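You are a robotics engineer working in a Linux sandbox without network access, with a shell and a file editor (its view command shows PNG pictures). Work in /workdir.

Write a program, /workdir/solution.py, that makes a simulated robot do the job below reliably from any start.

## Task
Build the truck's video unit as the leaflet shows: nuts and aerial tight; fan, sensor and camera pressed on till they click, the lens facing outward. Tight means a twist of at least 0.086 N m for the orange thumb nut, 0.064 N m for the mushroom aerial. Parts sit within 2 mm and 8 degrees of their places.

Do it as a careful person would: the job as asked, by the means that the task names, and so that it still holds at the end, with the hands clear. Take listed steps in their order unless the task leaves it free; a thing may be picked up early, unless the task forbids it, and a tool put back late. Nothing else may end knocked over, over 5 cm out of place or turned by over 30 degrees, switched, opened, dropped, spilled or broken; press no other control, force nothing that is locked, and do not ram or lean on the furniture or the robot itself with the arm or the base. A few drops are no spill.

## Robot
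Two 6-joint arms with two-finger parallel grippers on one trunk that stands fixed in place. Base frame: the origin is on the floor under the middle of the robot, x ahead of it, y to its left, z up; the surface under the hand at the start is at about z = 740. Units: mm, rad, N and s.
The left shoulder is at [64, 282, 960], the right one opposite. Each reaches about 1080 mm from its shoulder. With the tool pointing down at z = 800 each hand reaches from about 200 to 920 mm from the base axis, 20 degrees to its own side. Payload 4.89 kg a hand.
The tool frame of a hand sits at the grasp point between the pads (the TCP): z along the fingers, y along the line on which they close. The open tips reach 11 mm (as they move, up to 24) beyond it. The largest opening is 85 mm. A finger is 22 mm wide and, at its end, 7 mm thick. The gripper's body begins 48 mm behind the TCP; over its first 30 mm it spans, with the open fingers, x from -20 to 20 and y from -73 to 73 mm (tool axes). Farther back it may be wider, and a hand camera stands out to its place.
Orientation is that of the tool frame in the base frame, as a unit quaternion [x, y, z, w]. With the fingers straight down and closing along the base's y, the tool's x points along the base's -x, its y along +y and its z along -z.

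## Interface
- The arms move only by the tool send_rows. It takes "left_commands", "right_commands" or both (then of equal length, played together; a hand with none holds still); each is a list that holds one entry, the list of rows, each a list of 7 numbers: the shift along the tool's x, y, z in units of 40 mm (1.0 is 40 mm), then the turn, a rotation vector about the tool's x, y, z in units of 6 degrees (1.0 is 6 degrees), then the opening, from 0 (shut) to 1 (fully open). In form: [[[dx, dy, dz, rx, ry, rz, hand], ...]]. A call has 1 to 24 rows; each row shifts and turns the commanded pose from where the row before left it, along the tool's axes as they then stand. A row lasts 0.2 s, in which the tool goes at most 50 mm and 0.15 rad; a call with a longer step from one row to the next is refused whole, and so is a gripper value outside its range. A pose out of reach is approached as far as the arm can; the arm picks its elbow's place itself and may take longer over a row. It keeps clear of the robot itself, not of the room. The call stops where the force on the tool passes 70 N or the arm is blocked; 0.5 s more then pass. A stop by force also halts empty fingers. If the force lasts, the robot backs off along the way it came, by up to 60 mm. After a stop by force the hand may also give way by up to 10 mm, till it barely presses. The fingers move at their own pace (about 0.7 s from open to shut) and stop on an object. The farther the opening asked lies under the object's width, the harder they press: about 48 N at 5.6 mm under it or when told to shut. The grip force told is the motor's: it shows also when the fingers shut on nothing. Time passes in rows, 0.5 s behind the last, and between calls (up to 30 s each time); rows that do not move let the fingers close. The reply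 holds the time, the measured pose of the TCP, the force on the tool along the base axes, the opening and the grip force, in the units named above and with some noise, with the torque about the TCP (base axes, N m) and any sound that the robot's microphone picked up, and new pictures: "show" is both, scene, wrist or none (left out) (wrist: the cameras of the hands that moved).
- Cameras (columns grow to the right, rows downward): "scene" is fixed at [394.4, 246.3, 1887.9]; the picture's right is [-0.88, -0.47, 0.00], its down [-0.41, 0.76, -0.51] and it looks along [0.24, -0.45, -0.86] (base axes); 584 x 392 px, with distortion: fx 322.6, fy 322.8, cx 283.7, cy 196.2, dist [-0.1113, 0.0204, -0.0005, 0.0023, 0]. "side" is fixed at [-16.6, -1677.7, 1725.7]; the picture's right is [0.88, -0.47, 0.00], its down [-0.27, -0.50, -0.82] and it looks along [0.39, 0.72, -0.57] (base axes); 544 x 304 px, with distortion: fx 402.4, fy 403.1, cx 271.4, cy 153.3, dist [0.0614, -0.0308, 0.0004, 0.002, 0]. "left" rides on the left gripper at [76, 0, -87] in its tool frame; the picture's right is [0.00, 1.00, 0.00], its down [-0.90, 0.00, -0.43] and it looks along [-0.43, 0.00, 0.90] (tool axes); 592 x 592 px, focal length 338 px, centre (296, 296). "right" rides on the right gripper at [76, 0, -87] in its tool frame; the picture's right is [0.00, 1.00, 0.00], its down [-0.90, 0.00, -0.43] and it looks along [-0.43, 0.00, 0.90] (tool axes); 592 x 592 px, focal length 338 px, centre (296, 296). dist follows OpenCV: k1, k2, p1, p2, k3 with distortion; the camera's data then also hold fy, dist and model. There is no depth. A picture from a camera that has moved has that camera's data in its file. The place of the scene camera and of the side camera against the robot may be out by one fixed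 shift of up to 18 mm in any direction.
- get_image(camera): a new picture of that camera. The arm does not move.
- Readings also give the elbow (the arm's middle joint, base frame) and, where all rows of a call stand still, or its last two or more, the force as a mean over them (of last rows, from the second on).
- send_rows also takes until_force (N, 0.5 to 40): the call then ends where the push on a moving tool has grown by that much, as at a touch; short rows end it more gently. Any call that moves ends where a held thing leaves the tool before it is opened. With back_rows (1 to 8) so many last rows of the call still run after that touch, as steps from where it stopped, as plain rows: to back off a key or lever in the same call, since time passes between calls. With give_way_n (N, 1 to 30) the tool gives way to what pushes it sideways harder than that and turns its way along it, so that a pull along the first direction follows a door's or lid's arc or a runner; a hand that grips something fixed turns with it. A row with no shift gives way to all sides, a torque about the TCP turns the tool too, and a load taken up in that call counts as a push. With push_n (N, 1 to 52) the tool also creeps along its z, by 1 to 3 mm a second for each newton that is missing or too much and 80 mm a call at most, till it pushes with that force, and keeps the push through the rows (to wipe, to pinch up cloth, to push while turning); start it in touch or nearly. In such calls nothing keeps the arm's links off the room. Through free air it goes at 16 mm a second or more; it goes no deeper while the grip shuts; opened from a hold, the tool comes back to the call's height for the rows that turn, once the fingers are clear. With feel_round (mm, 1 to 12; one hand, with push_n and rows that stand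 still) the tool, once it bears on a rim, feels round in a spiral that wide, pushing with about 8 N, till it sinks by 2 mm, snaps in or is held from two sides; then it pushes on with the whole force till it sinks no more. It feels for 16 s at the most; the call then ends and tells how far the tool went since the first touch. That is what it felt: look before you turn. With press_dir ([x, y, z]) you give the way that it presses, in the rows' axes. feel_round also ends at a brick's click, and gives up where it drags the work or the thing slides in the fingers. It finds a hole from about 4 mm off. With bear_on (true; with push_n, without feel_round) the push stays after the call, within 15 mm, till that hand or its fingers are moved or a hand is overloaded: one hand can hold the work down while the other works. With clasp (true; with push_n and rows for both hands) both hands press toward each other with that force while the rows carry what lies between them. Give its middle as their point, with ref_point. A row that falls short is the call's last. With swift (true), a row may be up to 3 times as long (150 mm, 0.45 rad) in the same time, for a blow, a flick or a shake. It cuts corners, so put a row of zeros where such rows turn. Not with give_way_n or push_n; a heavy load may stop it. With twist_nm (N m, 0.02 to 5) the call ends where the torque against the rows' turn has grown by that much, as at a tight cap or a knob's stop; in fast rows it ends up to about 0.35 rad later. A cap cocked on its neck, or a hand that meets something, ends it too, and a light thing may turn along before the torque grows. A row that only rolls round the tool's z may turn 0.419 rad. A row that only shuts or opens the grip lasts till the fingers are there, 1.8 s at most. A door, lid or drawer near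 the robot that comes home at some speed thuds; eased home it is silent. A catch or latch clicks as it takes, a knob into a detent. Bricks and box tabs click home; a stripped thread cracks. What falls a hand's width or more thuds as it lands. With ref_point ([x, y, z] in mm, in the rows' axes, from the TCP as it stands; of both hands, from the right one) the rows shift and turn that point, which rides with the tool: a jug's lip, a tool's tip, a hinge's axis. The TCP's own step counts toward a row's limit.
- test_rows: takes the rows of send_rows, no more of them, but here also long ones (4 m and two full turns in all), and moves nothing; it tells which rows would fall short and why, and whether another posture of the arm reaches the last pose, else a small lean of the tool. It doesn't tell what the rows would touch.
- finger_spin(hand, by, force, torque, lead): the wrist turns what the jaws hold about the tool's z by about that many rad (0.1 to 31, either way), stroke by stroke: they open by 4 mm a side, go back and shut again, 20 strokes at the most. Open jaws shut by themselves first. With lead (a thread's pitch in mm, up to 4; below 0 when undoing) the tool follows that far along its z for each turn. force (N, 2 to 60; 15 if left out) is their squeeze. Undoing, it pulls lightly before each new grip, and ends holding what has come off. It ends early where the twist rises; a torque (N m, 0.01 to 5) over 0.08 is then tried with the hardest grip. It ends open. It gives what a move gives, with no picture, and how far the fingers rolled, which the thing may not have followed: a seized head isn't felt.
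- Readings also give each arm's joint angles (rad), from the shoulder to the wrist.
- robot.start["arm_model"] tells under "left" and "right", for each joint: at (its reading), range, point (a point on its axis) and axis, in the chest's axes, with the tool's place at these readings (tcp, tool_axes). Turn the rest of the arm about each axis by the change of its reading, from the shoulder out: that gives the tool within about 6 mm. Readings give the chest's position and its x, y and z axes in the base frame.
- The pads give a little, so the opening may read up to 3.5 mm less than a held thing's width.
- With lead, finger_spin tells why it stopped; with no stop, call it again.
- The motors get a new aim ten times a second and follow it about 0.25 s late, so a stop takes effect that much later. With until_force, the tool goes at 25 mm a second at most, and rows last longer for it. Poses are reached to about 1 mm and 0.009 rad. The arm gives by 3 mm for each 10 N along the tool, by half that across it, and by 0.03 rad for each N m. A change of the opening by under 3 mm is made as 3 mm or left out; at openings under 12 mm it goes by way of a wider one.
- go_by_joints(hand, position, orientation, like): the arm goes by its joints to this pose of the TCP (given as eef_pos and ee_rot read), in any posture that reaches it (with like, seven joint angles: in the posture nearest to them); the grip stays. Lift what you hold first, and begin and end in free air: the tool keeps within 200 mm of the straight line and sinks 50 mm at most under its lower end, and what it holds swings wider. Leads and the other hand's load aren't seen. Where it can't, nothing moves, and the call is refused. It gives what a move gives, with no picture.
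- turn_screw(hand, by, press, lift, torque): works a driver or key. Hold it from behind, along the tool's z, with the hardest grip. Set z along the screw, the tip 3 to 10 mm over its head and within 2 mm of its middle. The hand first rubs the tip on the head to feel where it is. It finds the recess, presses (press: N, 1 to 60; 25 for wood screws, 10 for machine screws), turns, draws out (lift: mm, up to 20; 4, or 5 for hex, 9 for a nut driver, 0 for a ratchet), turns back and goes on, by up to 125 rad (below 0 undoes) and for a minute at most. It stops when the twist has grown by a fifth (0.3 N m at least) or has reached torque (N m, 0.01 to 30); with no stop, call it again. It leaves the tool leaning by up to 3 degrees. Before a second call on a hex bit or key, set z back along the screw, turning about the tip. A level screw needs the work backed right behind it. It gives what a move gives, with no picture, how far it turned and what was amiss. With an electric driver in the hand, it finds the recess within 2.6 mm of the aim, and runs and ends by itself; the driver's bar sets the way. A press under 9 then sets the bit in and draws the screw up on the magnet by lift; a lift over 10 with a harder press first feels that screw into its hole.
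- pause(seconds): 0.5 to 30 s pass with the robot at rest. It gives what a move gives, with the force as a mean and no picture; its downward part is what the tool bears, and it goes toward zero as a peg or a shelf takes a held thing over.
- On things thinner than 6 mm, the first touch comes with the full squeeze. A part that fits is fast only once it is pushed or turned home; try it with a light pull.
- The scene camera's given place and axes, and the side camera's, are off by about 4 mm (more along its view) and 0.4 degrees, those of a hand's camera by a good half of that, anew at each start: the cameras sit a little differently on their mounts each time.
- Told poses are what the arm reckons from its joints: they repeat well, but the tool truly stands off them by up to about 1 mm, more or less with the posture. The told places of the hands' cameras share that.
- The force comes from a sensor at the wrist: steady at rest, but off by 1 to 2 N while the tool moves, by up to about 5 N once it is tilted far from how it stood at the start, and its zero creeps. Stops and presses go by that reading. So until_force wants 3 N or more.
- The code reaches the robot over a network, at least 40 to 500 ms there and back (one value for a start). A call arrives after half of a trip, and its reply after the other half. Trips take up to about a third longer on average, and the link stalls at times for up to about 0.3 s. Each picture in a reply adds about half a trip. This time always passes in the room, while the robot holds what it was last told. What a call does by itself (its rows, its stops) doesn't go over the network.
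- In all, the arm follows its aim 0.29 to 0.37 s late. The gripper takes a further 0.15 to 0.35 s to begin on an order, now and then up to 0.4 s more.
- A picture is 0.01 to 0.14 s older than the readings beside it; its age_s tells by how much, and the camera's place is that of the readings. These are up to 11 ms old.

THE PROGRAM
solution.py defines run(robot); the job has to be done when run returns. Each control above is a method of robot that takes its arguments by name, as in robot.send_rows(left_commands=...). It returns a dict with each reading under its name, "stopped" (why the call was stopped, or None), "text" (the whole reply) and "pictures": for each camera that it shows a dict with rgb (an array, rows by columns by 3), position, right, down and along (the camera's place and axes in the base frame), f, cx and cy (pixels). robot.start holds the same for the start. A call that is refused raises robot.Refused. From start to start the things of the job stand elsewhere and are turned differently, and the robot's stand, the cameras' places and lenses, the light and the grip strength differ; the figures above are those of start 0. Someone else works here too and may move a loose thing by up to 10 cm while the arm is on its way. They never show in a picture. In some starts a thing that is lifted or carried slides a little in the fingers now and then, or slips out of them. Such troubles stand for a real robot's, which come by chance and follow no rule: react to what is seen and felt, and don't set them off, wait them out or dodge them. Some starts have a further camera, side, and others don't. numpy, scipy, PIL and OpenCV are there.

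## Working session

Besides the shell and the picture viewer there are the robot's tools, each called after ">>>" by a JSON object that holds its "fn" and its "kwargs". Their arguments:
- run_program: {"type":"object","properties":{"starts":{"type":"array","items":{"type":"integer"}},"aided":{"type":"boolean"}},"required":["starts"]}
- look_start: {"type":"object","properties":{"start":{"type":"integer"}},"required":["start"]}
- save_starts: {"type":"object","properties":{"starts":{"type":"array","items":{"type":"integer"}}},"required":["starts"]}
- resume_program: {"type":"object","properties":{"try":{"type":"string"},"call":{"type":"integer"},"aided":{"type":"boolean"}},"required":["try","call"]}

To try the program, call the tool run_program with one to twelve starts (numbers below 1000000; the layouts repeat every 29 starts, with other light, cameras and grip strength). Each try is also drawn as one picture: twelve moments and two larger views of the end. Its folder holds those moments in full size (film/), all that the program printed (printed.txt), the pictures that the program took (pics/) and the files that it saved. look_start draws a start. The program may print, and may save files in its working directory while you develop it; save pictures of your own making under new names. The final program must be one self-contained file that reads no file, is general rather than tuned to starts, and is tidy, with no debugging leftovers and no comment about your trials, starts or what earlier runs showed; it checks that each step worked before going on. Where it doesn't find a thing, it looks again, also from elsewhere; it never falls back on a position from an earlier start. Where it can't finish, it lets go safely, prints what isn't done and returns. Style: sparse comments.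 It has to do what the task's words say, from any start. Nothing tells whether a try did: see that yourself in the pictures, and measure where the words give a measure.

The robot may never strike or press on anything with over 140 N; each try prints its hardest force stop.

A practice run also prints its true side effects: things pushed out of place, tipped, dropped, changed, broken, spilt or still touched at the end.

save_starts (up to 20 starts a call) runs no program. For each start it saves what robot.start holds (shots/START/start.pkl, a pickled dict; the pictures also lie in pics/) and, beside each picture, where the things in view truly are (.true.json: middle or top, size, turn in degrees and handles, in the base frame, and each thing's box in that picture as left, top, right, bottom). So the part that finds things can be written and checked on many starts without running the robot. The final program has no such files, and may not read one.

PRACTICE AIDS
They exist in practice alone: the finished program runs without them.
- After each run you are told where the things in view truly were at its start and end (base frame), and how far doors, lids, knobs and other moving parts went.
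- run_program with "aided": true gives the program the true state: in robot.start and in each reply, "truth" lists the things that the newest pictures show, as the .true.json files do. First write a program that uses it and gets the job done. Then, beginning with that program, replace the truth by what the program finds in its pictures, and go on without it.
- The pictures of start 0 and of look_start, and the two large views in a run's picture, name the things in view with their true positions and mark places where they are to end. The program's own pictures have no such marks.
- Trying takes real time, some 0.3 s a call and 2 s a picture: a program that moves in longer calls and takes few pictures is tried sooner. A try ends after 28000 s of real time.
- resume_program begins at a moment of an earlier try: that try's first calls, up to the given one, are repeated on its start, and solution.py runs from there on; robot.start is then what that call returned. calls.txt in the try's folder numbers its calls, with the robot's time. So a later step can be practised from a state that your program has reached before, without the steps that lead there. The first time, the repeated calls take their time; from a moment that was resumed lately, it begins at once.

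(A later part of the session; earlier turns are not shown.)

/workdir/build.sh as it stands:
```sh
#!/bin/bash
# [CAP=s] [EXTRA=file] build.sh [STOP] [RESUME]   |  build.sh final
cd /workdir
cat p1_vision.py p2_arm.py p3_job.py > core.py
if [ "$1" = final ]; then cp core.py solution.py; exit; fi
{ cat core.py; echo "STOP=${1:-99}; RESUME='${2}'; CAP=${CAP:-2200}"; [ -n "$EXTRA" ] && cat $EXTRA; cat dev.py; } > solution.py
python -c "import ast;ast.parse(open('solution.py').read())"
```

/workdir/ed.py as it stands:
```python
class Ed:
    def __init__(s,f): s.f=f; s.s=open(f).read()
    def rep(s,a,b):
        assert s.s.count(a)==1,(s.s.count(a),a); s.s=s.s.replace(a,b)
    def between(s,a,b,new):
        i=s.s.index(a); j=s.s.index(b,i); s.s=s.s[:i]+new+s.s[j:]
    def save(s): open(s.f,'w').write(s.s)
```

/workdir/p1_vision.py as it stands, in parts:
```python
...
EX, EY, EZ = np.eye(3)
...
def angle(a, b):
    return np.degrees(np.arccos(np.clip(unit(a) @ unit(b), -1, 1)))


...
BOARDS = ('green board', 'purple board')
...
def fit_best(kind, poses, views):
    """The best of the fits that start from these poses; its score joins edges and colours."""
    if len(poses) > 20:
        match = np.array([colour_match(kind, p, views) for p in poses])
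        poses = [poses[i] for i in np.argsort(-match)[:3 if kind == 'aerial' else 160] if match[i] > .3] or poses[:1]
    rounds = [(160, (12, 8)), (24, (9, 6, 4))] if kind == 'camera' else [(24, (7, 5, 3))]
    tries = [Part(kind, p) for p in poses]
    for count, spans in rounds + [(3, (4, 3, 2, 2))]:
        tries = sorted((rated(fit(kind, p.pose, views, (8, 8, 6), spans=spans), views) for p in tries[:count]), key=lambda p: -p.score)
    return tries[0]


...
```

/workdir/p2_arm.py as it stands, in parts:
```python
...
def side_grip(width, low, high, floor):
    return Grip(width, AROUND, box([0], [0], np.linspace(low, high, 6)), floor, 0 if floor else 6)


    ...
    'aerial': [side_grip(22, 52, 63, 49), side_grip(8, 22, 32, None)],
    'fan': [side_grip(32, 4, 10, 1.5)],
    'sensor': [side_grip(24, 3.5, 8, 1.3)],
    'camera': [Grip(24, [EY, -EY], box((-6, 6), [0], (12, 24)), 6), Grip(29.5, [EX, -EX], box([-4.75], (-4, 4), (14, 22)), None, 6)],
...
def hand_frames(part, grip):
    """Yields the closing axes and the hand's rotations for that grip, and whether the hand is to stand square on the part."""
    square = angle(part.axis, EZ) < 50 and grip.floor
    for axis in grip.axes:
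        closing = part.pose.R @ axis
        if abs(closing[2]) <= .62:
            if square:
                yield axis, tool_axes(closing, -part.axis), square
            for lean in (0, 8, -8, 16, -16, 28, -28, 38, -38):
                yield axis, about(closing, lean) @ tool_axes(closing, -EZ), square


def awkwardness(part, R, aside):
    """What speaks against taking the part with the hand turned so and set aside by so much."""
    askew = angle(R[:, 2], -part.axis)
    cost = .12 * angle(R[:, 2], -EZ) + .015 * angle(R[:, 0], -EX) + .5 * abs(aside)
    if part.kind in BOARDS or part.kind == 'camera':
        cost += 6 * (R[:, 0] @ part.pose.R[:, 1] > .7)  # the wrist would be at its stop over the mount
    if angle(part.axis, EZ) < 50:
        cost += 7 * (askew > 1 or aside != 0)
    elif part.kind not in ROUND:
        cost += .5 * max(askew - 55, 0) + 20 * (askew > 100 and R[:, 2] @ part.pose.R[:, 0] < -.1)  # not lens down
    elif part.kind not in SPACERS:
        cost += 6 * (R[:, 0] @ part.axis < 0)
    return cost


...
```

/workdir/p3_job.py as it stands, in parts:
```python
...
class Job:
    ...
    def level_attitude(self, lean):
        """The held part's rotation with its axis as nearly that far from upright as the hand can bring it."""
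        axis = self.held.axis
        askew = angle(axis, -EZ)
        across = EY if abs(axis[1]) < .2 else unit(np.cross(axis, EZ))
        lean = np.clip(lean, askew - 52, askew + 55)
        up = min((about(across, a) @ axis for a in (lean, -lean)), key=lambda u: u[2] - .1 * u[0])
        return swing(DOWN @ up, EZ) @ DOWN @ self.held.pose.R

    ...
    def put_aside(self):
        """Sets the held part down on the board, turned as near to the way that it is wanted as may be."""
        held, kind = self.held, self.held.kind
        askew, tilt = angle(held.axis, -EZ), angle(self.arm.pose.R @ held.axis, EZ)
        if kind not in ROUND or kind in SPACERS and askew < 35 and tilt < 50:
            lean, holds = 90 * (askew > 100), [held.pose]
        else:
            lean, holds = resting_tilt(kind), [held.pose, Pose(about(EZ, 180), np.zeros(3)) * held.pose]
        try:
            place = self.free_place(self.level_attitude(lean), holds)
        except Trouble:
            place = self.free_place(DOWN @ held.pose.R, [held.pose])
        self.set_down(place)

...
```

View /workdir/v/a.png

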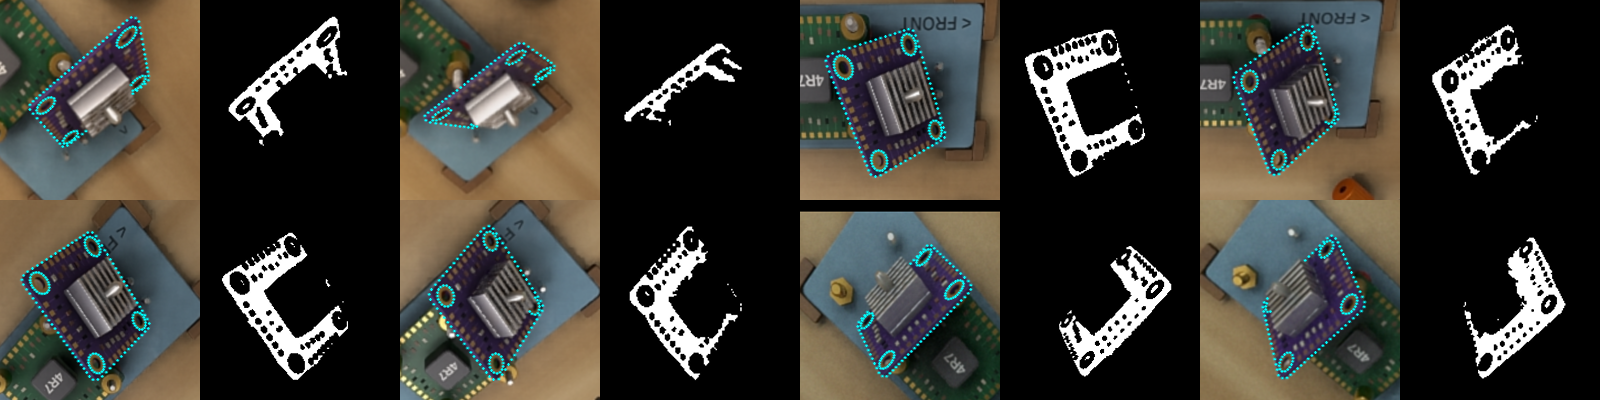

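```bash
cd /workdir && cat > e1.py <<'EOF'
from ed import *
e=Ed('p1_vision.py')
e.rep("""if kind == 'camera' else [(24, (7, 5, 3))]""","""if kind == 'camera' or len(poses) > 24 else [(24, (7, 5, 3))]""")
e.save()
e=Ed('p2_arm.py')
e.rep("""    'fan': [side_grip(32, 4, 10, 1.5)],
""","""    'fan': [side_grip(32, 4, 10, 1.5), side_grip(32, 1, 7, None)],
""")
e.rep("""    square = angle(part.axis, EZ) < 50 and grip.floor
    for axis in grip.axes:
""","""    square = angle(part.axis, EZ) < 50 and grip.floor
    overturned = part.kind in BOARDS and part.axis[2] < -.5
    for axis in grip.axes:
""")
e.rep("""            for lean in (0, 8, -8, 16, -16, 28, -28, 38, -38):
""","""            for lean in (0, 8, -8, 16, -16, 28, -28, 38, -38) + (50, -50) * int(overturned):
""")
e.rep("""        cost += .5 * max(askew - 55, 0) + 20 * (askew > 100 and R[:, 2] @ part.pose.R[:, 0] < -.1)  # not lens down
""","""        lens_down = part.kind == 'camera' and askew > 100 and R[:, 2] @ part.pose.R[:, 0] < -.1
        cost += .5 * max(askew - 55, 0) + 20 * lens_down
""")
e.save()
e=Ed('p3_job.py')
e.rep("""        lean = np.clip(lean, askew - 52, askew + 55)
""","""        lean = np.clip(lean, askew - (60 if self.held.kind in BOARDS and askew > 115 else 52), askew + 55)
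""")
e.rep("""            lean, holds = 90 * (askew > 100), [held.pose]
""","""            lean, holds = 90 * (askew > 100 and kind not in BOARDS), [held.pose]
""")
e.save()
EOF
python e1.py && ./build.sh 99 && sed -i 's/(5 if kind in BOARDS+(.camera.,) else 3)/(7 if kind in BOARDS+("camera",) else 3)/' ts.py && time python ts.py 025 fan,sensor,green,purple v | cut -c1-120
```

```text
green board 0 25 ok 34/34 scores [0.34 0.41 0.46 0.58] extra 1
green board 25 70 ok 10/10 scores [0.33 0.34 0.43 0.5 ] extra 0
green board 110 170 ok 2/2 scores [0.45 0.46 0.48 0.5 ] extra 0
green board 170 181 ok 6/6 scores [0.44 0.44 0.46 0.5 ] extra 0
purple board 0 25 ok 28/28 scores [0.32 0.36 0.41 0.54] extra 0
purple board 25 70 ok 16/17 scores [0.23 0.35 0.4  0.48] extra 0
purple board 110 170 ok 3/3 scores [0.33 0.37 0.43 0.48] extra 0
purple board 170 181 ok 4/4 scores [0.45 0.48 0.52 0.53] extra 0
fan 0 25 ok 13/13 scores [0.33 0.43 0.47 0.53] extra 1
fan 110 170 ok 13/14 scores [0.25 0.32 0.38 0.47] extra 0
fan 170 181 ok 22/22 scores [0.25 0.4  0.48 0.61] extra 0
sensor 0 25 ok 23/23 scores [0.26 0.29 0.35 0.42] extra 1
sensor 70 110 ok 2/2 scores [0.44 0.44 0.44 0.44] extra 0
sensor 170 181 ok 7/7 scores [0.23 0.24 0.26 0.31] extra 0
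BAD fan 141 911 rel[-3 -4 53] tilt 157 -> None  6.0s
BAD pur 143 447 rel[-41   8  24] tilt 42 -> [ 24.  -18.8   2.3] t95 s0.20  4.3s
real	3m58.642s
user	7m43.435s
sys	0m0.854s
```

```bash
cd /workdir && ls && cat build.sh && wc -l p1_vision.py p2_arm.py p3_job.py && cat x_drop.py
```

```text
a1.py
a2.py
a3.py
a4.py
b1.py
bak
build.sh
c1.py
c2.py
c3.py
c4.py
c5.py
c6.py
c7.py
cal.pkl
cams.py
cm.py
cm2.py
collect.py
core.py
crop.py
cv1.py
dev.py
dr.py
ds.py
dv.py
e1.py
ed.py
f1.py
fp.py
fv.py
g1.py
g2.py
h1.py
lg.sh
lib0.py
mont.py
n1.py
n2.py
o1.py
old
p1_vision.py
p2_arm.py
p3_job.py
pics
rp.py
runs
s1.py
shots
solution.py
start0
summ.py
t.py
t2.py
t3.py
t4.py
t5.py
t6.py
t7.py
t8.py
tk.py
tr.sh
ts.py
v
vis0.py
x_drop.py
x_hard.py
x_skip.py
x_torque.py
#!/bin/bash
# [CAP=s] [EXTRA=file] build.sh [STOP] [RESUME]   |  build.sh final
cd /workdir
cat p1_vision.py p2_arm.py p3_job.py > core.py
if [ "$1" = final ]; then cp core.py solution.py; exit; fi
{ cat core.py; echo "STOP=${1:-99}; RESUME='${2}'; CAP=${CAP:-2200}"; [ -n "$EXTRA" ] && cat $EXTRA; cat dev.py; } > solution.py
python -c "import ast;ast.parse(open('solution.py').read())"
  677 p1_vision.py
  354 p2_arm.py
  657 p3_job.py
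 1688 total

DROPS = {'green board': 2, 'purple board': 2, 'nut': 1, 'fan': 2, 'camera': 1, 'sensor': 2, 'aerial': 1}
class GiveUp(Exception): pass
_thread, _locate = Job.thread_on, Job.locate
def _thread_on(self, step):
    if DROPS.get(step.kind, 0) > 0:
        DROPS[step.kind] -= 1
        rng = np.random.default_rng(int(self.mount.t[0] * 1e6) + self.robot.n)
        tool = self.sighting(self.seat_for(step)[0])
        at = [rng.uniform(-60, 60), rng.uniform(-35, 35), 0]
        self.travel(tool.shifted((self.mount(at) - tool(self.held.middle)) * [1, 1, 0]))
        self.arm.jaws(self.grasp.grip.width + SPARE)
        log('DROP', step.kind, np.round(at))
        raise Trouble('dropped ' + step.kind)
    return _thread(self, step)
def _locate_(self, kind):
    try: return _locate(self, kind)
    except Trouble: raise GiveUp(kind)
def _build(self):
    while self.done < len(self.steps):
        self.retries = 0
        for arm in self.arms.values(): arm.snaps = 0
        try: self.persist(self.install)
        except (GiveUp, Trouble):
            kind = self.steps[self.done].kind
            print('GAVE UP', kind); log('GAVE UP', kind)
            if kind in BOARDS or kind in SPACERS: return
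            del self.placed[self.done:]
            self.steps.pop(self.done)
Job.thread_on, Job.locate, Job.build, TRIES = _thread_on, _locate_, _build, 7
```

```bash
cd /workdir && cat p1_vision.py
```

```text
"""Builds the truck's video unit: finds the parts with the hand cameras, stacks them on the mount, tightens and presses them."""
from collections import namedtuple
from itertools import product

import cv2
import numpy as np
from scipy.spatial.transform import Rotation

cv2.setNumThreads(1)

EX, EY, EZ = np.eye(3)
DOWN = np.diag([-1., 1., -1.])
TABLE_Z = 740.
BOARD = np.array([500., 224., 6.])
PLATE = np.array([156., 64., 5.])
LENS = np.array([76., 0., -87.])


# ---------------------------------------------------------------- geometry

def rot(v):
    return cv2.Rodrigues(np.asarray(v, float))[0]


def rotvec(R):
    return Rotation.from_matrix(R).as_rotvec()


def nearest_rotation(matrix):
    u, _, v = np.linalg.svd(matrix)
    return u @ v


def about(axis, degrees):
    return rot(axis * np.radians(degrees))


def unit(v):
    return v / max(np.linalg.norm(v), 1e-9)


def angle(a, b):
    return np.degrees(np.arccos(np.clip(unit(a) @ unit(b), -1, 1)))


def swing(a, b):
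    """The least rotation that takes direction a to direction b."""
    return about(unit(np.cross(a, b)), angle(a, b))


def apart(a, b):
    """The distance as seen from above."""
    return np.hypot(*(a - b)[:2])


def heading(v):
    return np.degrees(np.arctan2(v[1], v[0]))


class Pose:
    def __init__(self, R, t):
        self.R, self.t = np.array(R, float), np.array(t, float)

    def __call__(self, points):
        return np.asarray(points, float) @ self.R.T + self.t

    def __mul__(self, other):
        return Pose(self.R @ other.R, self(other.t))

    def inv(self):
        return Pose(self.R.T, -self.R.T @ self.t)

    def shifted(self, v):
        return Pose(self.R, self.t + v)

    def turned(self, R, pivot):
        return Pose(R @ self.R, pivot + R @ (self.t - pivot))


def ring(r, z, x=0., y=0., n=28):
    a = np.arange(n) * 2 * np.pi / n
    return np.c_[x + r * np.cos(a), y + r * np.sin(a), np.full(n, z)]


def lathe(*profile, x=0., y=0.):
    return np.vstack([ring(r * 1.004, z, x, y) for r, z in profile])


def box(xs, ys, zs):
    return np.array([(x, y, z) for x in xs for y in ys for z in zs], float)


def slab(lx, ly, r, *zs):
    corner = ring(r, 0, n=12)
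    flat = np.vstack([corner + [sx * (lx / 2 - r), sy * (ly / 2 - r), 0] for sx in (-1, 1) for sy in (-1, 1)])
    flat = flat[cv2.convexHull(flat[:, :2].astype(np.float32), returnPoints=False)[:, 0]]
    return np.vstack([flat + z * EZ for z in zs])


def tip_z(opening):
    """How far the finger tips reach beyond the TCP."""
    return np.sqrt(57.5 ** 2 - (opening / 2 - 5.5) ** 2) - 33.2


def hand_hulls(opening):
    w, t = opening / 2, tip_z(opening)
    elbow = 62 + .13 * opening
    finger = [box((-11, 11), (w, w + 7), (t - 38, t)),
              box((-8, 8), (w + 5, w + 12.5), (t - 40, t - 6)),
              np.vstack([box((-15, 15), (w, w + 13), [t - 36]), box((-19, 19), (.3 * w, 24), [-80])]),
              np.vstack([box((-14, 14), (w + 5, w + 29), [t - 42]), box((-19, 19), (24, elbow), (-57 - .25 * opening, -80))])]
    return finger + [h * [1, -1, 1] for h in finger] + [box((-19, 19), (-40, 40), (-46, -80))]


# ---------------------------------------------------------------- the parts, each from convex pieces, origin under its middle

Piece = namedtuple('Piece', 'points colour facing', defaults=[None])
STUDS = [(-20, -20), (20, 20), (-20, 20), (20, -20)]


def bores(r, *zs):
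    return [Piece(ring(r, z), 'hole', EZ if z else -EZ) for z in zs]


def circuit(colour, block, top):
    eyes = [Piece(ring(4.5, 2, x, y), 'gold', EZ) for x, y in STUDS] + [Piece(ring(2.3, 0, x, y), 'crease', -EZ) for x, y in STUDS]
    return [Piece(slab(52, 52, 3, 0, 2), colour), Piece(box((-block, block), (-block, block), (2, top)), None)] + eyes


def camera_pieces():
    def forward(points):
        return points[:, [2, 1, 0]] * [-1, 1, 1] + 18 * EZ

    body = box((-10, 10), (-12, 12), (0, 28))
    faces = [Piece(body[(body - 14 * EZ) @ n > 0], 'crease', n) for n in (EZ, -EZ, EY, -EY)]
    holes = [Piece(ring(2.3, 0, 0, y), 'hole', -EZ) for y in (-6, 6)]
    return [Piece(body, 'white'), Piece(forward(lathe((6.75, 10), (6.75, 19.5))), 'jet'), Piece(forward(ring(4.8, 19.5)), 'crease', -EX)] + faces + holes


SHAPES = {
    'grommet': [Piece(lathe((5.75, 0), (5.75, 10)), 'red')] + bores(2.15, 0, 10),
    'standoff': [Piece(lathe((5, 0), (5, 14)), 'brass')] + bores(2.2, 0, 14),
    'nut': [Piece(lathe((8, 3), (8, 20)), 'orange'), Piece(lathe((5.25, 0), (5.25, 3)), 'orange')] + bores(2.2, 0, 20),
    'aerial': [Piece(lathe((7, 48), (11, 51.5), (11, 63.5), (7.5, 67)), 'red'), Piece(lathe((4, 10), (4, 48)), 'black'),
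               Piece(lathe((7, 0), (7, 10)), 'brass')],
    'green board': circuit('green', 9, 13),
    'purple board': circuit('purple', 12, 12),
    'fan': [Piece(lathe((16, 0), (16, 11)), 'dark'), Piece(ring(14.35, 11), 'hole', EZ), Piece(ring(6.1, 11), 'crease', EZ),
            Piece(ring(2.5, 0), 'crease', -EZ)],
    'sensor': [Piece(lathe((12, 8), (12, 10), (11.3, 11.4), (9.2, 12.6), (6, 13.5), (2.5, 14)), 'brass'),
               Piece(lathe((12, 0), (12, 8)), 'grey')] + bores(2.8, 0),
    'camera': camera_pieces(),
    'plate': [Piece(slab(*PLATE[:2], 4, 0), 'blue', EZ)],
}
WHITE_CHIPS = {
    'green board': [(-17.5, -4), (-18.4, 0), (0, -16.2), (0, 18), (4, 18), (12, 18.2), (18, -12), (16.7, -8), (16.4, 12)],
    'purple board': [(-19, -4), (-18.4, 0), (-17.6, 4), (-19.3, 8), (-18.2, 12), (-12, -18.7), (0, -18), (12, -18.5),
                     (-4, 19), (0, 18.2), (4, 17.8), (8, 17.6), (16.7, 4)],
}
HEIGHT = {kind: max(p.points[:, 2].max() for p in pieces) for kind, pieces in SHAPES.items()}


class Part:
    def __init__(self, kind, pose, score=0.):
        self.kind, self.pose, self.score, self.flat = kind, pose, score, False

    @property
    def middle(self):
        return self.pose(EZ * HEIGHT[self.kind] / 2)

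    @property
    def axis(self):
        return self.pose.R[:, 2]

    def hulls(self):
        return [self.pose(p.points) for p in SHAPES[self.kind] if p.facing is None]

    def lowest(self):
        return min(h[:, 2].min() for h in self.hulls())

    def highest(self):
        return max(h[:, 2].max() for h in self.hulls())

    def overlaps(self, other):
        if self.kind == other.kind:
            return np.linalg.norm(self.middle - other.middle) < .8 * np.ptp(SHAPES[self.kind][0].points[:, 0])
        return any(np.linalg.norm(self.middle - h.mean(0)) < 6 for h in other.hulls())

    def within(self, frame):
        return Part(self.kind, frame * self.pose, self.score)


# ---------------------------------------------------------------- pictures

COLOURS = ['red', 'orange', 'brass', 'green', 'purple', 'blue', 'black', 'grey', 'dark', 'jet', 'white', 'wood']
GLARE = 240  # brass that mirrors a lamp is at least this bright, whatever its hue


def tones(rgb, wood):
    """Two log colour ratios and the log brightness, each against the wooden board."""
    r, g, b = np.moveaxis(np.log(np.maximum(rgb, 0) + np.float32(4)), -1, 0)
    return r - g - wood[0], g - b - wood[1], g - wood[2]


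def likeness(colour, a, b, light):
    least = np.minimum
    margin = {
        'red': lambda: least(a - .4, .6 * (a - .25) - b),
        'orange': lambda: least(least(a - .16 - .13 * b, .5 * (b - .45 * (a - .05))), a - .2),
        'brass': lambda: least(least(.6 * (b - .2 + np.clip(light - .3, 0, .3)), .2 + .14 * b - a), a + .2),
        'gold': lambda: least(a + .22, b + .25),
        'green': lambda: least(-.3 - a, b + .22),
        'purple': lambda: least(-.52 - b, a + .22),
        'blue': lambda: least(least(-.25 - a, -.22 - b), .3 * (light + 1.3)),
        'black': lambda: least(.3 * (-.75 - light), .2 - np.maximum(abs(a + .1), .7 * abs(b + .25))),
        'grey': lambda: least(.3 * (-.15 - light), .15 - np.maximum(abs(a + .13), .7 * abs(b + .3))),
        'dark': lambda: .3 * (-.65 - light),
        'jet': lambda: .3 * (-1.25 - light - np.maximum(a, 0)),
        'white': lambda: least(.3 * (light + .9), .14 - np.maximum(abs(a + .13), abs(b + .25))),
        'wood': lambda: least(.11 - abs(a - .02), .16 - abs(b - .02)),
    }[colour]()
    return np.clip(.5 + 8 * margin, 0, 1)


class Eye:
    """What is known of one hand camera: its offset on its mount and the board's colour in it."""

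    def __init__(self):
        self.offset = np.zeros(6)
        self.wood = np.float32([.18, .36, 4.85])


class View:
    def __init__(self, picture, eye, tool, opening):
        self.rgb = cv2.GaussianBlur(np.asarray(picture['rgb']), (0, 0), .6)
        self.eye, self.tool, self.opening, self.f = eye, tool, opening, picture['f']
        self.centre = np.array([picture['cx'], picture['cy']]) - .5
        self.told = Pose(nearest_rotation(np.c_[picture['right'], picture['down'], picture['along']]), picture['position'])
        self.bits = None
        self.aim()

    def aim(self):
        self.pose = self.told * Pose(rot(self.eye.offset[3:]), self.eye.offset[:3])
        hidden = self.cover([self.tool(h) for h in hand_hulls(self.opening)], 2)
        hidden[:3] = hidden[-3:] = hidden[:, :3] = hidden[:, -3:] = 1
        self.hidden = hidden

    def project(self, points):
        d = (points - self.pose.t) @ self.pose.R
        return self.centre + self.f * d[..., :2] / np.maximum(d[..., 2:], 5)

    def depth(self, point):
        return (point - self.pose.t) @ self.pose.R[:, 2]

    def at_height(self, pixels, z):
        p = (np.asarray(pixels, float) - self.centre) / self.f
        ray = np.concatenate([p, np.ones_like(p[..., :1])], -1) @ self.pose.R.T
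        return self.pose.t + ray * ((z - self.pose.t[2]) / np.minimum(ray[..., 2:], -1e-3))

    def cover(self, hulls, grow=0):
        mask = np.zeros(self.rgb.shape[:2], np.uint8)
        for h in hulls:
            cv2.fillConvexPoly(mask, cv2.convexHull(np.int32(np.round(self.project(h) * 8))), 1, shift=3)
        return cv2.dilate(mask, np.ones((2 * grow + 1,) * 2, np.uint8))

    def sees(self, pixels, hidden=None):
        p = np.clip(np.round(pixels).astype(int), 0, np.array(self.hidden.shape[::-1]) - 1)
        return (self.hidden if hidden is None else hidden)[p[..., 1], p[..., 0]] == 0

    def share(self, colour, points, glare=256):
        """The share of the points in sight that fall on that colour, or on a glare of that brightness."""
        pixels = self.project(points)
        where = tuple(np.round(pixels[self.sees(pixels)]).astype(int).T[::-1])
        return (self.mask(colour, where) | (self.rgb[where].max(-1) >= glare)).sum() / max(len(where[0]), 1)

    def sample(self, pixels):
        p = np.float32(pixels)
        return np.float32(cv2.remap(self.rgb, p[..., 0], p[..., 1], cv2.INTER_CUBIC, borderMode=cv2.BORDER_REPLICATE))

    def mask(self, colour, where=np.s_[:]):
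        if self.bits is None:
            all_tones = tones(np.float32(self.rgb), self.eye.wood)
            self.bits = sum(np.uint16(likeness(c, *all_tones) > .5) << i for i, c in enumerate(COLOURS))
        return self.bits[where] & (1 << COLOURS.index(colour)) > 0

    def rate(self, points, normals):
        """Pixels moved along the normals for each millimetre that the points move."""
        d = (points - self.pose.t) @ self.pose.R
        return (np.c_[normals, -(normals * d[:, :2]).sum(1) / d[:, 2]] * (self.f / d[:, 2:])) @ self.pose.R.T


# ---------------------------------------------------------------- fitting shapes to edges

def in_front(piece, other, eye):
    between = piece.points.mean(0) - other.points.mean(0)
    k = np.argmax(abs(between))
    return np.sign(between[k]) * eye[k] > (np.sign(between[k]) * piece.points[:, k]).min()


def outline(pieces, pose, view, hidden=None):
    """Yields each piece with the points and picture normals of its visible outline."""
    eye = pose.inv()(view.pose.t)
    shown = []
    for piece in pieces:
        if piece.facing is not None and unit(eye - piece.points.mean(0)) @ piece.facing < .25:
            continue
        points = pose(piece.points)
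        pixels = view.project(points)
        order = cv2.convexHull(np.float32(pixels), returnPoints=False)[:, 0]
        points, pixels = points[order], pixels[order]
        edge = np.roll(pixels, -1, 0) - pixels
        length = np.hypot(*edge.T) + 1e-9
        shown.append((piece, points, pixels, length, edge[:, ::-1] * [1, -1] / length[:, None]))
    for piece, points, _, length, normals in shown:
        if piece.colour is None:
            continue
        ends = np.cumsum(length)
        count = int(np.clip(ends[-1] / 2.5, 12, 48 + ends[-1] / 12))
        s = (np.arange(count) + .5) * ends[-1] / count
        k = np.searchsorted(ends, s)
        back = ((ends[k] - s) / length[k])[:, None]
        spots = points[k] * back + points[(k + 1) % len(points)] * (1 - back)
        pixels = view.project(spots)
        keep = view.sees(pixels, hidden)
        for other, _, corners, _, sides in shown:
            if other is piece or other.facing is not None or (piece.facing is not None and other is pieces[0]):
                continue
            if other.colour == piece.colour or not in_front(piece, other, eye):
                keep &= (pixels @ sides.T - (corners * sides).sum(1)).max(1) > .8
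        if keep.any():
            yield piece, spots[keep], normals[k][keep]


def edges(view, colour, spots, normals, span):
    """How far along each normal the colour's edge lies, in pixels, and how clear it is."""
    steps = np.arange(-span - 3, span + 3.1, .5)
    rgb = view.sample(view.project(spots)[:, None] + normals[:, None] * steps[:, None])
    a, b, light = tones(rgb, view.eye.wood)
    slope = np.linalg.norm(rgb[:, 6:-4] - rgb[:, 4:-6], axis=2) / np.sqrt(rgb[:, 5:-5].mean(2) + 20)
    here, before, after = slope[:, 1:-1], slope[:, :-2], slope[:, 2:]

    def inside(v):
        return (v[:, 1:-11] + v[:, 3:-9]) / 2

    def outside(v):
        return (v[:, 9:-3] + v[:, 11:-1]) / 2

    if colour == 'hole':
        bright = np.log(rgb.max(2) + 4)
        step = np.clip((outside(bright) - inside(bright)) * 3, 0, 1)
    elif colour == 'crease':
        step = np.full(here.shape, .5)
    else:
        like = likeness(colour, a, b, light)
        own = np.maximum(like, rgb.max(2) >= GLARE) if colour == 'brass' else like
        step = inside(own) * (1 - (.3 if colour == 'white' else .9) * outside(like))
    clear = (.03 + step) * here / (here + 1) * ((here >= before) & (here > after))
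    best = (clear * np.sqrt(here) * np.exp(-.5 * (steps[6:-6] / span) ** 2)).argmax(1)
    pick = np.arange(len(best)), best
    bend = np.minimum(before[pick] - 2 * here[pick] + after[pick], -1e-6)
    return steps[6:-6][best] + np.clip(.25 * (before[pick] - after[pick]) / bend, -.3, .3), clear[pick]


def matches(kind, pose, view, span, riders=()):
    """Outline points, their picture rates, edge offsets, weights, and which of them bound a solid."""
    rows, hidden = [], view.hidden
    for part in [r.within(pose) for r in sorted(riders, key=Part.highest, reverse=True)] + [Part(kind, pose)]:
< truncated lines 368-404 >
...nding the parts

# the colour that gives a part away, and that patch's least and greatest area (mm2)
CLUES = {
    'green board': ('green', 1000, 3600), 'purple board': ('purple', 1000, 3600), 'aerial': ('red', 220, 700),
    'fan': ('black', 500, 1700), 'sensor': ('brass', 270, 750), 'camera': ('jet', 30, 330),
    'nut': ('orange', 130, 520), 'grommet': ('red', 55, 280), 'standoff': ('brass', 35, 260),
}
SENSOR_BASE = ('grey', 600, 800)
SPACERS = ('grommet', 'standoff')
ROUND = SPACERS + ('nut', 'aerial')
DISCS = ('fan', 'sensor')
BOARDS = ('green board', 'purple board')


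def patches(view, mask, z, streak=0):
    """The middle, area and long direction of each patch of a mask, as if it lay at height z; streaks that thin (mm) are cut off."""
    mask = np.uint8(mask)
    for operation, size in ((cv2.MORPH_OPEN, 3), (cv2.MORPH_CLOSE, 3), (cv2.MORPH_OPEN, int(streak * view.f / (view.pose.t[2] - z)) | 1)):
        mask = cv2.morphologyEx(mask, operation, np.ones((size, size), np.uint8))
    for contour in cv2.findContours(mask, cv2.RETR_EXTERNAL, cv2.CHAIN_APPROX_SIMPLE)[0]:
        pixels = cv2.convexHull(contour)[:, 0]
        flat = np.float32(view.at_height(pixels, z)[:, :2])
        middle, size, yaw = cv2.minAreaRect(flat)
        yield np.r_[middle, z], cv2.contourArea(flat), yaw + 90 * (size[1] > size[0])


def guesses(kind, view, spot, yaw, level, tumbled):
    """Poses in which a part, resting or tumbled at that level, could show its telling colour at that spot of the view."""
    def put(R, anchor):
        part = Part(kind, Pose(R, -R @ np.array(anchor, float)))
        return part.pose.shifted(view.at_height(view.project(spot), level - part.lowest()))

    middle = EZ * HEIGHT[kind] / 2
    if tumbled:
        spins, anchor = ((0, 22, 45, 68), EZ) if kind in BOARDS else ((0,), middle)
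        turns = [(lean, a) for lean in (20, 40, 60, 80, 100, 120, 140, 160) for a in range(0, 360, 20)] + [(180, 0)]
        return [put(about(EZ, a) @ about(EY, lean) @ about(EZ, spin), anchor) for lean, a in turns for spin in spins]
    if kind in BOARDS:
        return [put(about(EZ, yaw), (0, 0, 2))]
    if kind in DISCS:
        return [put(about(EZ, a) @ about(EY, lean), 1.3 * middle) for lean, a in [(0, 0)] + [(20, a) for a in range(0, 360, 45)]]
    if kind == 'camera':
        leans = [about(EY, a) for a in (-45, -22, 0, 22, 45, 68, 90, 158, 180)] + [about(EX, a) for a in (-90, -45, -22, 22, 45, 90)]
        return [put(about(EZ, a) @ lean, (-15, 0, 18)) for a in range(0, 360, 15) for lean in leans]
    if kind == 'aerial':
        return [put(about(EZ, a) @ about(EY, resting_tilt(kind)), (0, 0, 57)) for a in range(0, 360, 6)] + [put(np.eye(3), (0, 0, 60))]
    leans = [(90, a) for a in range(0, 360 if kind == 'nut' else 180, 45)] + [(55, a) for a in range(0, 360, 45) if kind == 'nut']
    return [put(about(EZ, a) @ about(EY, lean), middle) for lean, a in [(0, 0)] + leans]


def wrong_face(kind, pose, view):
    """Whether a close view shows the plain underside of a board or the fan where the pose has its top, or the reverse."""
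    eye = pose.inv()(view.pose.t)
    spots = pose(ring(4, 1) if kind in BOARDS else ring(10.5, HEIGHT[kind] * (eye[2] > 0), n=36))
    pixels = view.project(spots)
    if kind not in BOARDS + ('fan',) or np.linalg.norm(eye) > 250 or abs(unit(eye)[2]) < .4 or not view.sees(pixels).all():
        return False
    shade = np.log(view.sample(pixels[None])[0].mean(1).clip(0) + 4)
    plain = view.share(CLUES[kind][0], spots) > .6 if kind in BOARDS else np.median(abs(shade - np.roll(shade, 2))) < .15
    return plain == (eye[2] > 0)


def colour_match(kind, pose, views):
    """How well the pieces' places in the views coincide with patches of their colours, from 0 to 1."""
    solids = [p for p in SHAPES[kind] if p.facing is None]
    both, either = np.zeros((2, len(solids)))
    for view in views:
        eye = pose.inv()(view.pose.t)
        pixels = [view.project(pose(p.points)) for p in solids]
        every = np.vstack(pixels)
        low = np.clip(every.min(0) - 4, 0, None).astype(int)
        window = np.s_[low[1]:max(int(every[:, 1].max()) + 5, 0), low[0]:max(int(every[:, 0].max()) + 5, 0)]
        seen = view.hidden[window] == 0
        if not seen.any():
            continue
        label = np.zeros(seen.shape, np.uint8)
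        for i in sorted(range(len(solids)), key=lambda i: sum(in_front(solids[i], o, eye) for o in solids if o is not solids[i])):
            cv2.fillConvexPoly(label, cv2.convexHull(np.int32(pixels[i] - low + .5)), i + 1)
        for i, piece in enumerate(solids):
            if piece.colour:
                mine = np.isin(label, [k + 1 for k, p in enumerate(solids) if p.colour == piece.colour]) & seen
                shown = view.mask(piece.colour, window) & seen
                glare = view.rgb[window].max(2) >= GLARE if piece.colour == 'brass' else False
                both[i] += (mine & (shown | glare)).sum()
                either[i] += (mine | shown & (piece.colour != 'white')).sum()
    match = np.mean((both / np.maximum(either, 1))[[p.colour is not None for p in solids]])
    return match * .4 ** sum(wrong_face(kind, pose, view) for view in views)


def rated(part, views):
    part.score *= colour_match(part.kind, part.pose, views) ** .5
    return part


def fit_best(kind, poses, views):
    """The best of the fits that start from these poses; its score joins edges and colours."""
    if len(poses) > 20:
        match = np.array([colour_match(kind, p, views) for p in poses])
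        poses = [poses[i] for i in np.argsort(-match)[:3 if kind == 'aerial' else 160] if match[i] > .3] or poses[:1]
    rounds = [(160, (12, 8)), (24, (9, 6, 4))] if kind == 'camera' or len(poses) > 24 else [(24, (7, 5, 3))]
    tries = [Part(kind, p) for p in poses]
    for count, spans in rounds + [(3, (4, 3, 2, 2))]:
        tries = sorted((rated(fit(kind, p.pose, views, (8, 8, 6), spans=spans), views) for p in tries[:count]), key=lambda p: -p.score)
    return tries[0]


def resting_tilt(kind):
    """The angle between the vertical and the axis of a round part that lies on its side."""
    return 86.5 if kind == 'aerial' else 90


def lay_flat(part, views, level):
    """The part refitted as resting squarely at that level, where the pictures allow that."""
    tilt = angle(part.axis, EZ)
    rest = 0 if tilt < 45 or part.kind not in ROUND else resting_tilt(part.kind)
    if part.kind in SPACERS + DISCS and tilt > 135:
        rest = 180
    if abs(tilt - rest) > (15 if part.kind in SPACERS else 10 if part.kind == 'nut' else 6):
        return part
    flat = Part(part.kind, part.pose.turned(about(unit(np.cross(EZ, part.axis)), rest - tilt), part.middle))
    sight = part.middle - np.mean([v.pose.t for v in views], 0)
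    if abs(level - flat.lowest()) > 4:
        return part
    flat = fit(part.kind, flat.pose.shifted(sight * (level - flat.lowest()) / sight[2]), views, (3, 3, .01), (.01, .01, 10), spans=(4, 3, 2, 2))
    flat.flat = True
    return flat if rated(flat, views).score > .75 * part.score else part


def best_views(views, spot, count=3):
    around = spot + ring(9, 0, n=6)
    usable = [v for v in views if v.sees(v.project(around)).sum() >= 4]
    return sorted(usable, key=lambda v: np.linalg.norm(v.pose.t - spot) + 40 * (~v.sees(v.project(around))).sum())[:count]


def borne_out(part, views):
    """An earlier sighting's score, as far as these views bear it out."""
    near = best_views(views, part.middle)
    return min(part.score, fit_best(part.kind, [part.pose], near).score) if near else part.score


def distinct(parts):
    return [p for p in parts if not any(q.score > p.score and p.overlaps(q) for q in parts)]


def find_parts(views, wanted, known, kinds, sought=None, levels=(TABLE_Z + 3,)):
    """All loose parts that the views show where wanted(spot) holds, past the known hulls; the kind sought may have tumbled."""
    taken = [v.cover(known, 2) | v.hidden for v in views]
    parts = []
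    for kind, (colour, smallest, largest) in [(kind, CLUES[kind]) for kind in kinds] + [('sensor', SENSOR_BASE)] * (sought == 'sensor'):
        z, tried = np.mean(levels) + (18 if kind == 'camera' else 8), []
        may_tumble = kind == sought and kind in BOARDS + DISCS
        smallest *= .35 if may_tumble else 1
        while True:
            spots = [(v, spot, yaw) for v, used in zip(views, taken)
                     for spot, area, yaw in patches(v, v.mask(colour) & (used == 0), z, 6 * (kind == 'fan'))
                     if smallest < area < largest and wanted(spot) and all(np.linalg.norm(spot - t) > 4 for t in tried)]
            if not spots:
                break
            view, spot, yaw = min(spots, key=lambda s: np.linalg.norm(s[1] - s[0].pose.t))
            tried.append(spot)
            near = best_views(views, spot)
            if not near:
                continue
            fits = [fit_best(kind, guesses(kind, view, spot, yaw, level, False), near) for level in levels]
            if may_tumble and all(p.score < .3 for p in fits):
                fits += [fit_best(kind, guesses(kind, view, spot, yaw, level, True), near) for level in levels]
            part = max(fits, key=lambda p: p.score)
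            if part.score > .18 and min(levels) - 8 < part.lowest() < max(levels) + 13:
                parts.append(part)
                for v, used in zip(views, taken):
                    used |= v.cover(part.hulls(), 2)
    return distinct(parts)


def square_up(part, views):
    """Turns a board's frame by quarters till its white chips lie as in the leaflet."""
    chips = np.array([(x, y, 2) for x, y in WHITE_CHIPS[part.kind]])

    def whiteness(pose):
        pixels = [view.project(pose(chips)) for view in views]
        return np.concatenate([np.log(v.sample(p[None])[0].min(1).clip(8))[v.sees(p)] for v, p in zip(views, pixels)] + [[3]]).mean()

    part.pose = max((part.pose * Pose(about(EZ, a), np.zeros(3)) for a in range(0, 360, 90)), key=whiteness)


# ---------------------------------------------------------------- the mount; its x points to the rear, its origin is on the plate

JACK = (62, 17)
PINS = [(*STUDS[0], 40), (*STUDS[1], 40), (*STUDS[2], 33.3), (*STUDS[3], 33.3), (-58, -6, 8), (-58, 6, 8), (58, -17, 7.5)]
FITTINGS = [lathe((1.8, 0), (1.8, h), x=x, y=y) for x, y, h in PINS] + [lathe((6, 0), (6, 12), x=JACK[0], y=JACK[1])]
PEGS = [(side * x, -75, 3) for side in (-1, 1) for x in (95, 135, 175, 215)] + [(205, 70, 5)]
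FIXTURE = ([slab(*BOARD[:2], 6, -11, -5)] + [lathe((2, -5), (2, h), x=x, y=y) for x, y, h in PEGS]
           + [box((sx * 64, sx * 84.5), (sy * 18, sy * 38.5), (-5, 1)) for sx in (-1, 1) for sy in (-1, 1)])


def find_mount(view):
    """The blue plate that has the board all round it, or None."""
    z = TABLE_Z + BOARD[2] + PLATE[2]
    around = np.vstack([box(np.linspace(-70, 70, 12), (-50, 50), [-5]), box((-97, 97), np.linspace(-30, 30, 5), [-5])])
    for spot, area, yaw in patches(view, view.mask('blue') & (view.hidden == 0), z):
        pose = Pose(about(EZ, yaw), spot)
        if .75 < area / (PLATE[0] * PLATE[1]) < 1.3 and view.share('wood', pose(around)) > .6:
            return fit('plate', pose, [view], shift=(8, 8, 2), turn=(.01, .01, 10), spans=(8, 5, 3)).pose


def fit_board(pose, views):
    """The wooden board's pose, drawn onto its edges in the views."""
    sides = [(box(np.arange(-240, 241, 6), [s * BOARD[1] / 2], [-5]), s * EY) for s in (-1, 1)]
    sides += [(box([s * BOARD[0] / 2], np.arange(-102, 103, 6), [-5]), s * EX) for s in (-1, 1)]
    prior, total = np.diag(np.array([4, 4, .02]) ** -2.), np.zeros(3)
    for span in (24, 14, 8, 4, 3):
        rows = []
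        for view in views:
            for points, outward in sides:
                spots, outward = pose(points), pose.R @ outward
                spots -= EZ * BOARD[2] * ((view.pose.t - spots[0]) @ outward > 0)  # a side that shows is wood too
                spots = spots[view.sees(view.project(spots)) & (view.depth(spots) > 50)]
                if len(spots):
                    along = view.project(spots + np.cross(outward, EZ)) - view.project(spots)
                    normals = along[:, ::-1] * [1, -1] / np.hypot(*along.T)[:, None]
                    normals *= np.sign(view.rate(spots, normals) @ outward)[:, None]
                    rate = view.rate(spots, normals)
                    rows.append((np.c_[rate[:, :2], np.cross(spots - pose.t, rate)[:, 2]], *edges(view, 'wood', spots, normals, span)))
        if not rows:
            break
        J, offset, weight = (np.concatenate(c) for c in zip(*rows))
        step = np.zeros(3)
        for scale in (.7 * span, .4 * span, .25 * span):
            w = weight / (1 + ((offset - J @ step) / scale) ** 2) ** 2
            step = np.linalg.solve((J.T * w) @ J + prior, (J.T * w) @ offset - prior @ total)
        total += step
        pose = pose.turned(rot(EZ * step[2]), pose.t).shifted(np.r_[step[:2], 0])
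    return pose


def learn_wood(eye, mount, views):
    points = mount(box(np.arange(-120, 121, 4), np.r_[-100:-45:4, 48:102:4], [-5]))
    seen = np.vstack([v.sample(v.project(points)[None])[0][v.sees(v.project(points))] for v in views])
    eye.wood = np.median(tones(seen, np.zeros(3)), 1).astype(np.float32)
    for view in views:
        view.bits = None


def calibrate(eye, mount, views):
    """Solves for the plate's pose and the camera's offset on the hand together; returns the plate's pose."""
    sigma = np.r_[20, 20, 5, .2, [2.5] * 3, [.004] * 3, .3, [.25] * 3 * len(views)]
    total = np.zeros(len(sigma))
    for span in (12, 9, 6, 4, 3, 2, 2):
        rows = []
        for i, view in enumerate(views):
            found = matches('plate', mount, view, span)
            if found:
                spots, rate, offset, weight, _ = found
                J = np.zeros((len(spots), len(sigma)))
                J[:, :3] = J[:, 11 + 3 * i:14 + 3 * i] = rate
                J[:, 3] = np.cross(spots - mount.t, rate)[:, 2]
                J[:, 4:7] = -rate @ view.pose.R
                J[:, 7:10] = -np.cross(spots - view.pose.t, rate) @ view.pose.R
                J[:, 10] = 1
                rows.append((J, offset - J[:, 10:] @ total[10:], weight))
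        J, offset, weight = (np.concatenate(c) for c in zip(*rows))
        step = np.zeros(len(sigma))
        for scale in (span, .5 * span, .25 * span):
            w = weight / (1 + ((offset - J @ step) / scale) ** 2) ** 2
            step = np.linalg.solve((J.T * w) @ J + np.diag(sigma ** -2), (J.T * w) @ offset - total / sigma ** 2)
        total += step
        mount = mount.turned(rot(EZ * step[3]), mount.t).shifted(step[:3])
        eye.offset = eye.offset + step[4:10]
        for view in views:
            view.aim()
    jack = ring(3.5, 4, *JACK)
    ends = [mount, mount * Pose(about(EZ, 180), np.zeros(3))]
    return max(ends, key=lambda m: sum(v.share('brass', m(jack)) for v in views))
```

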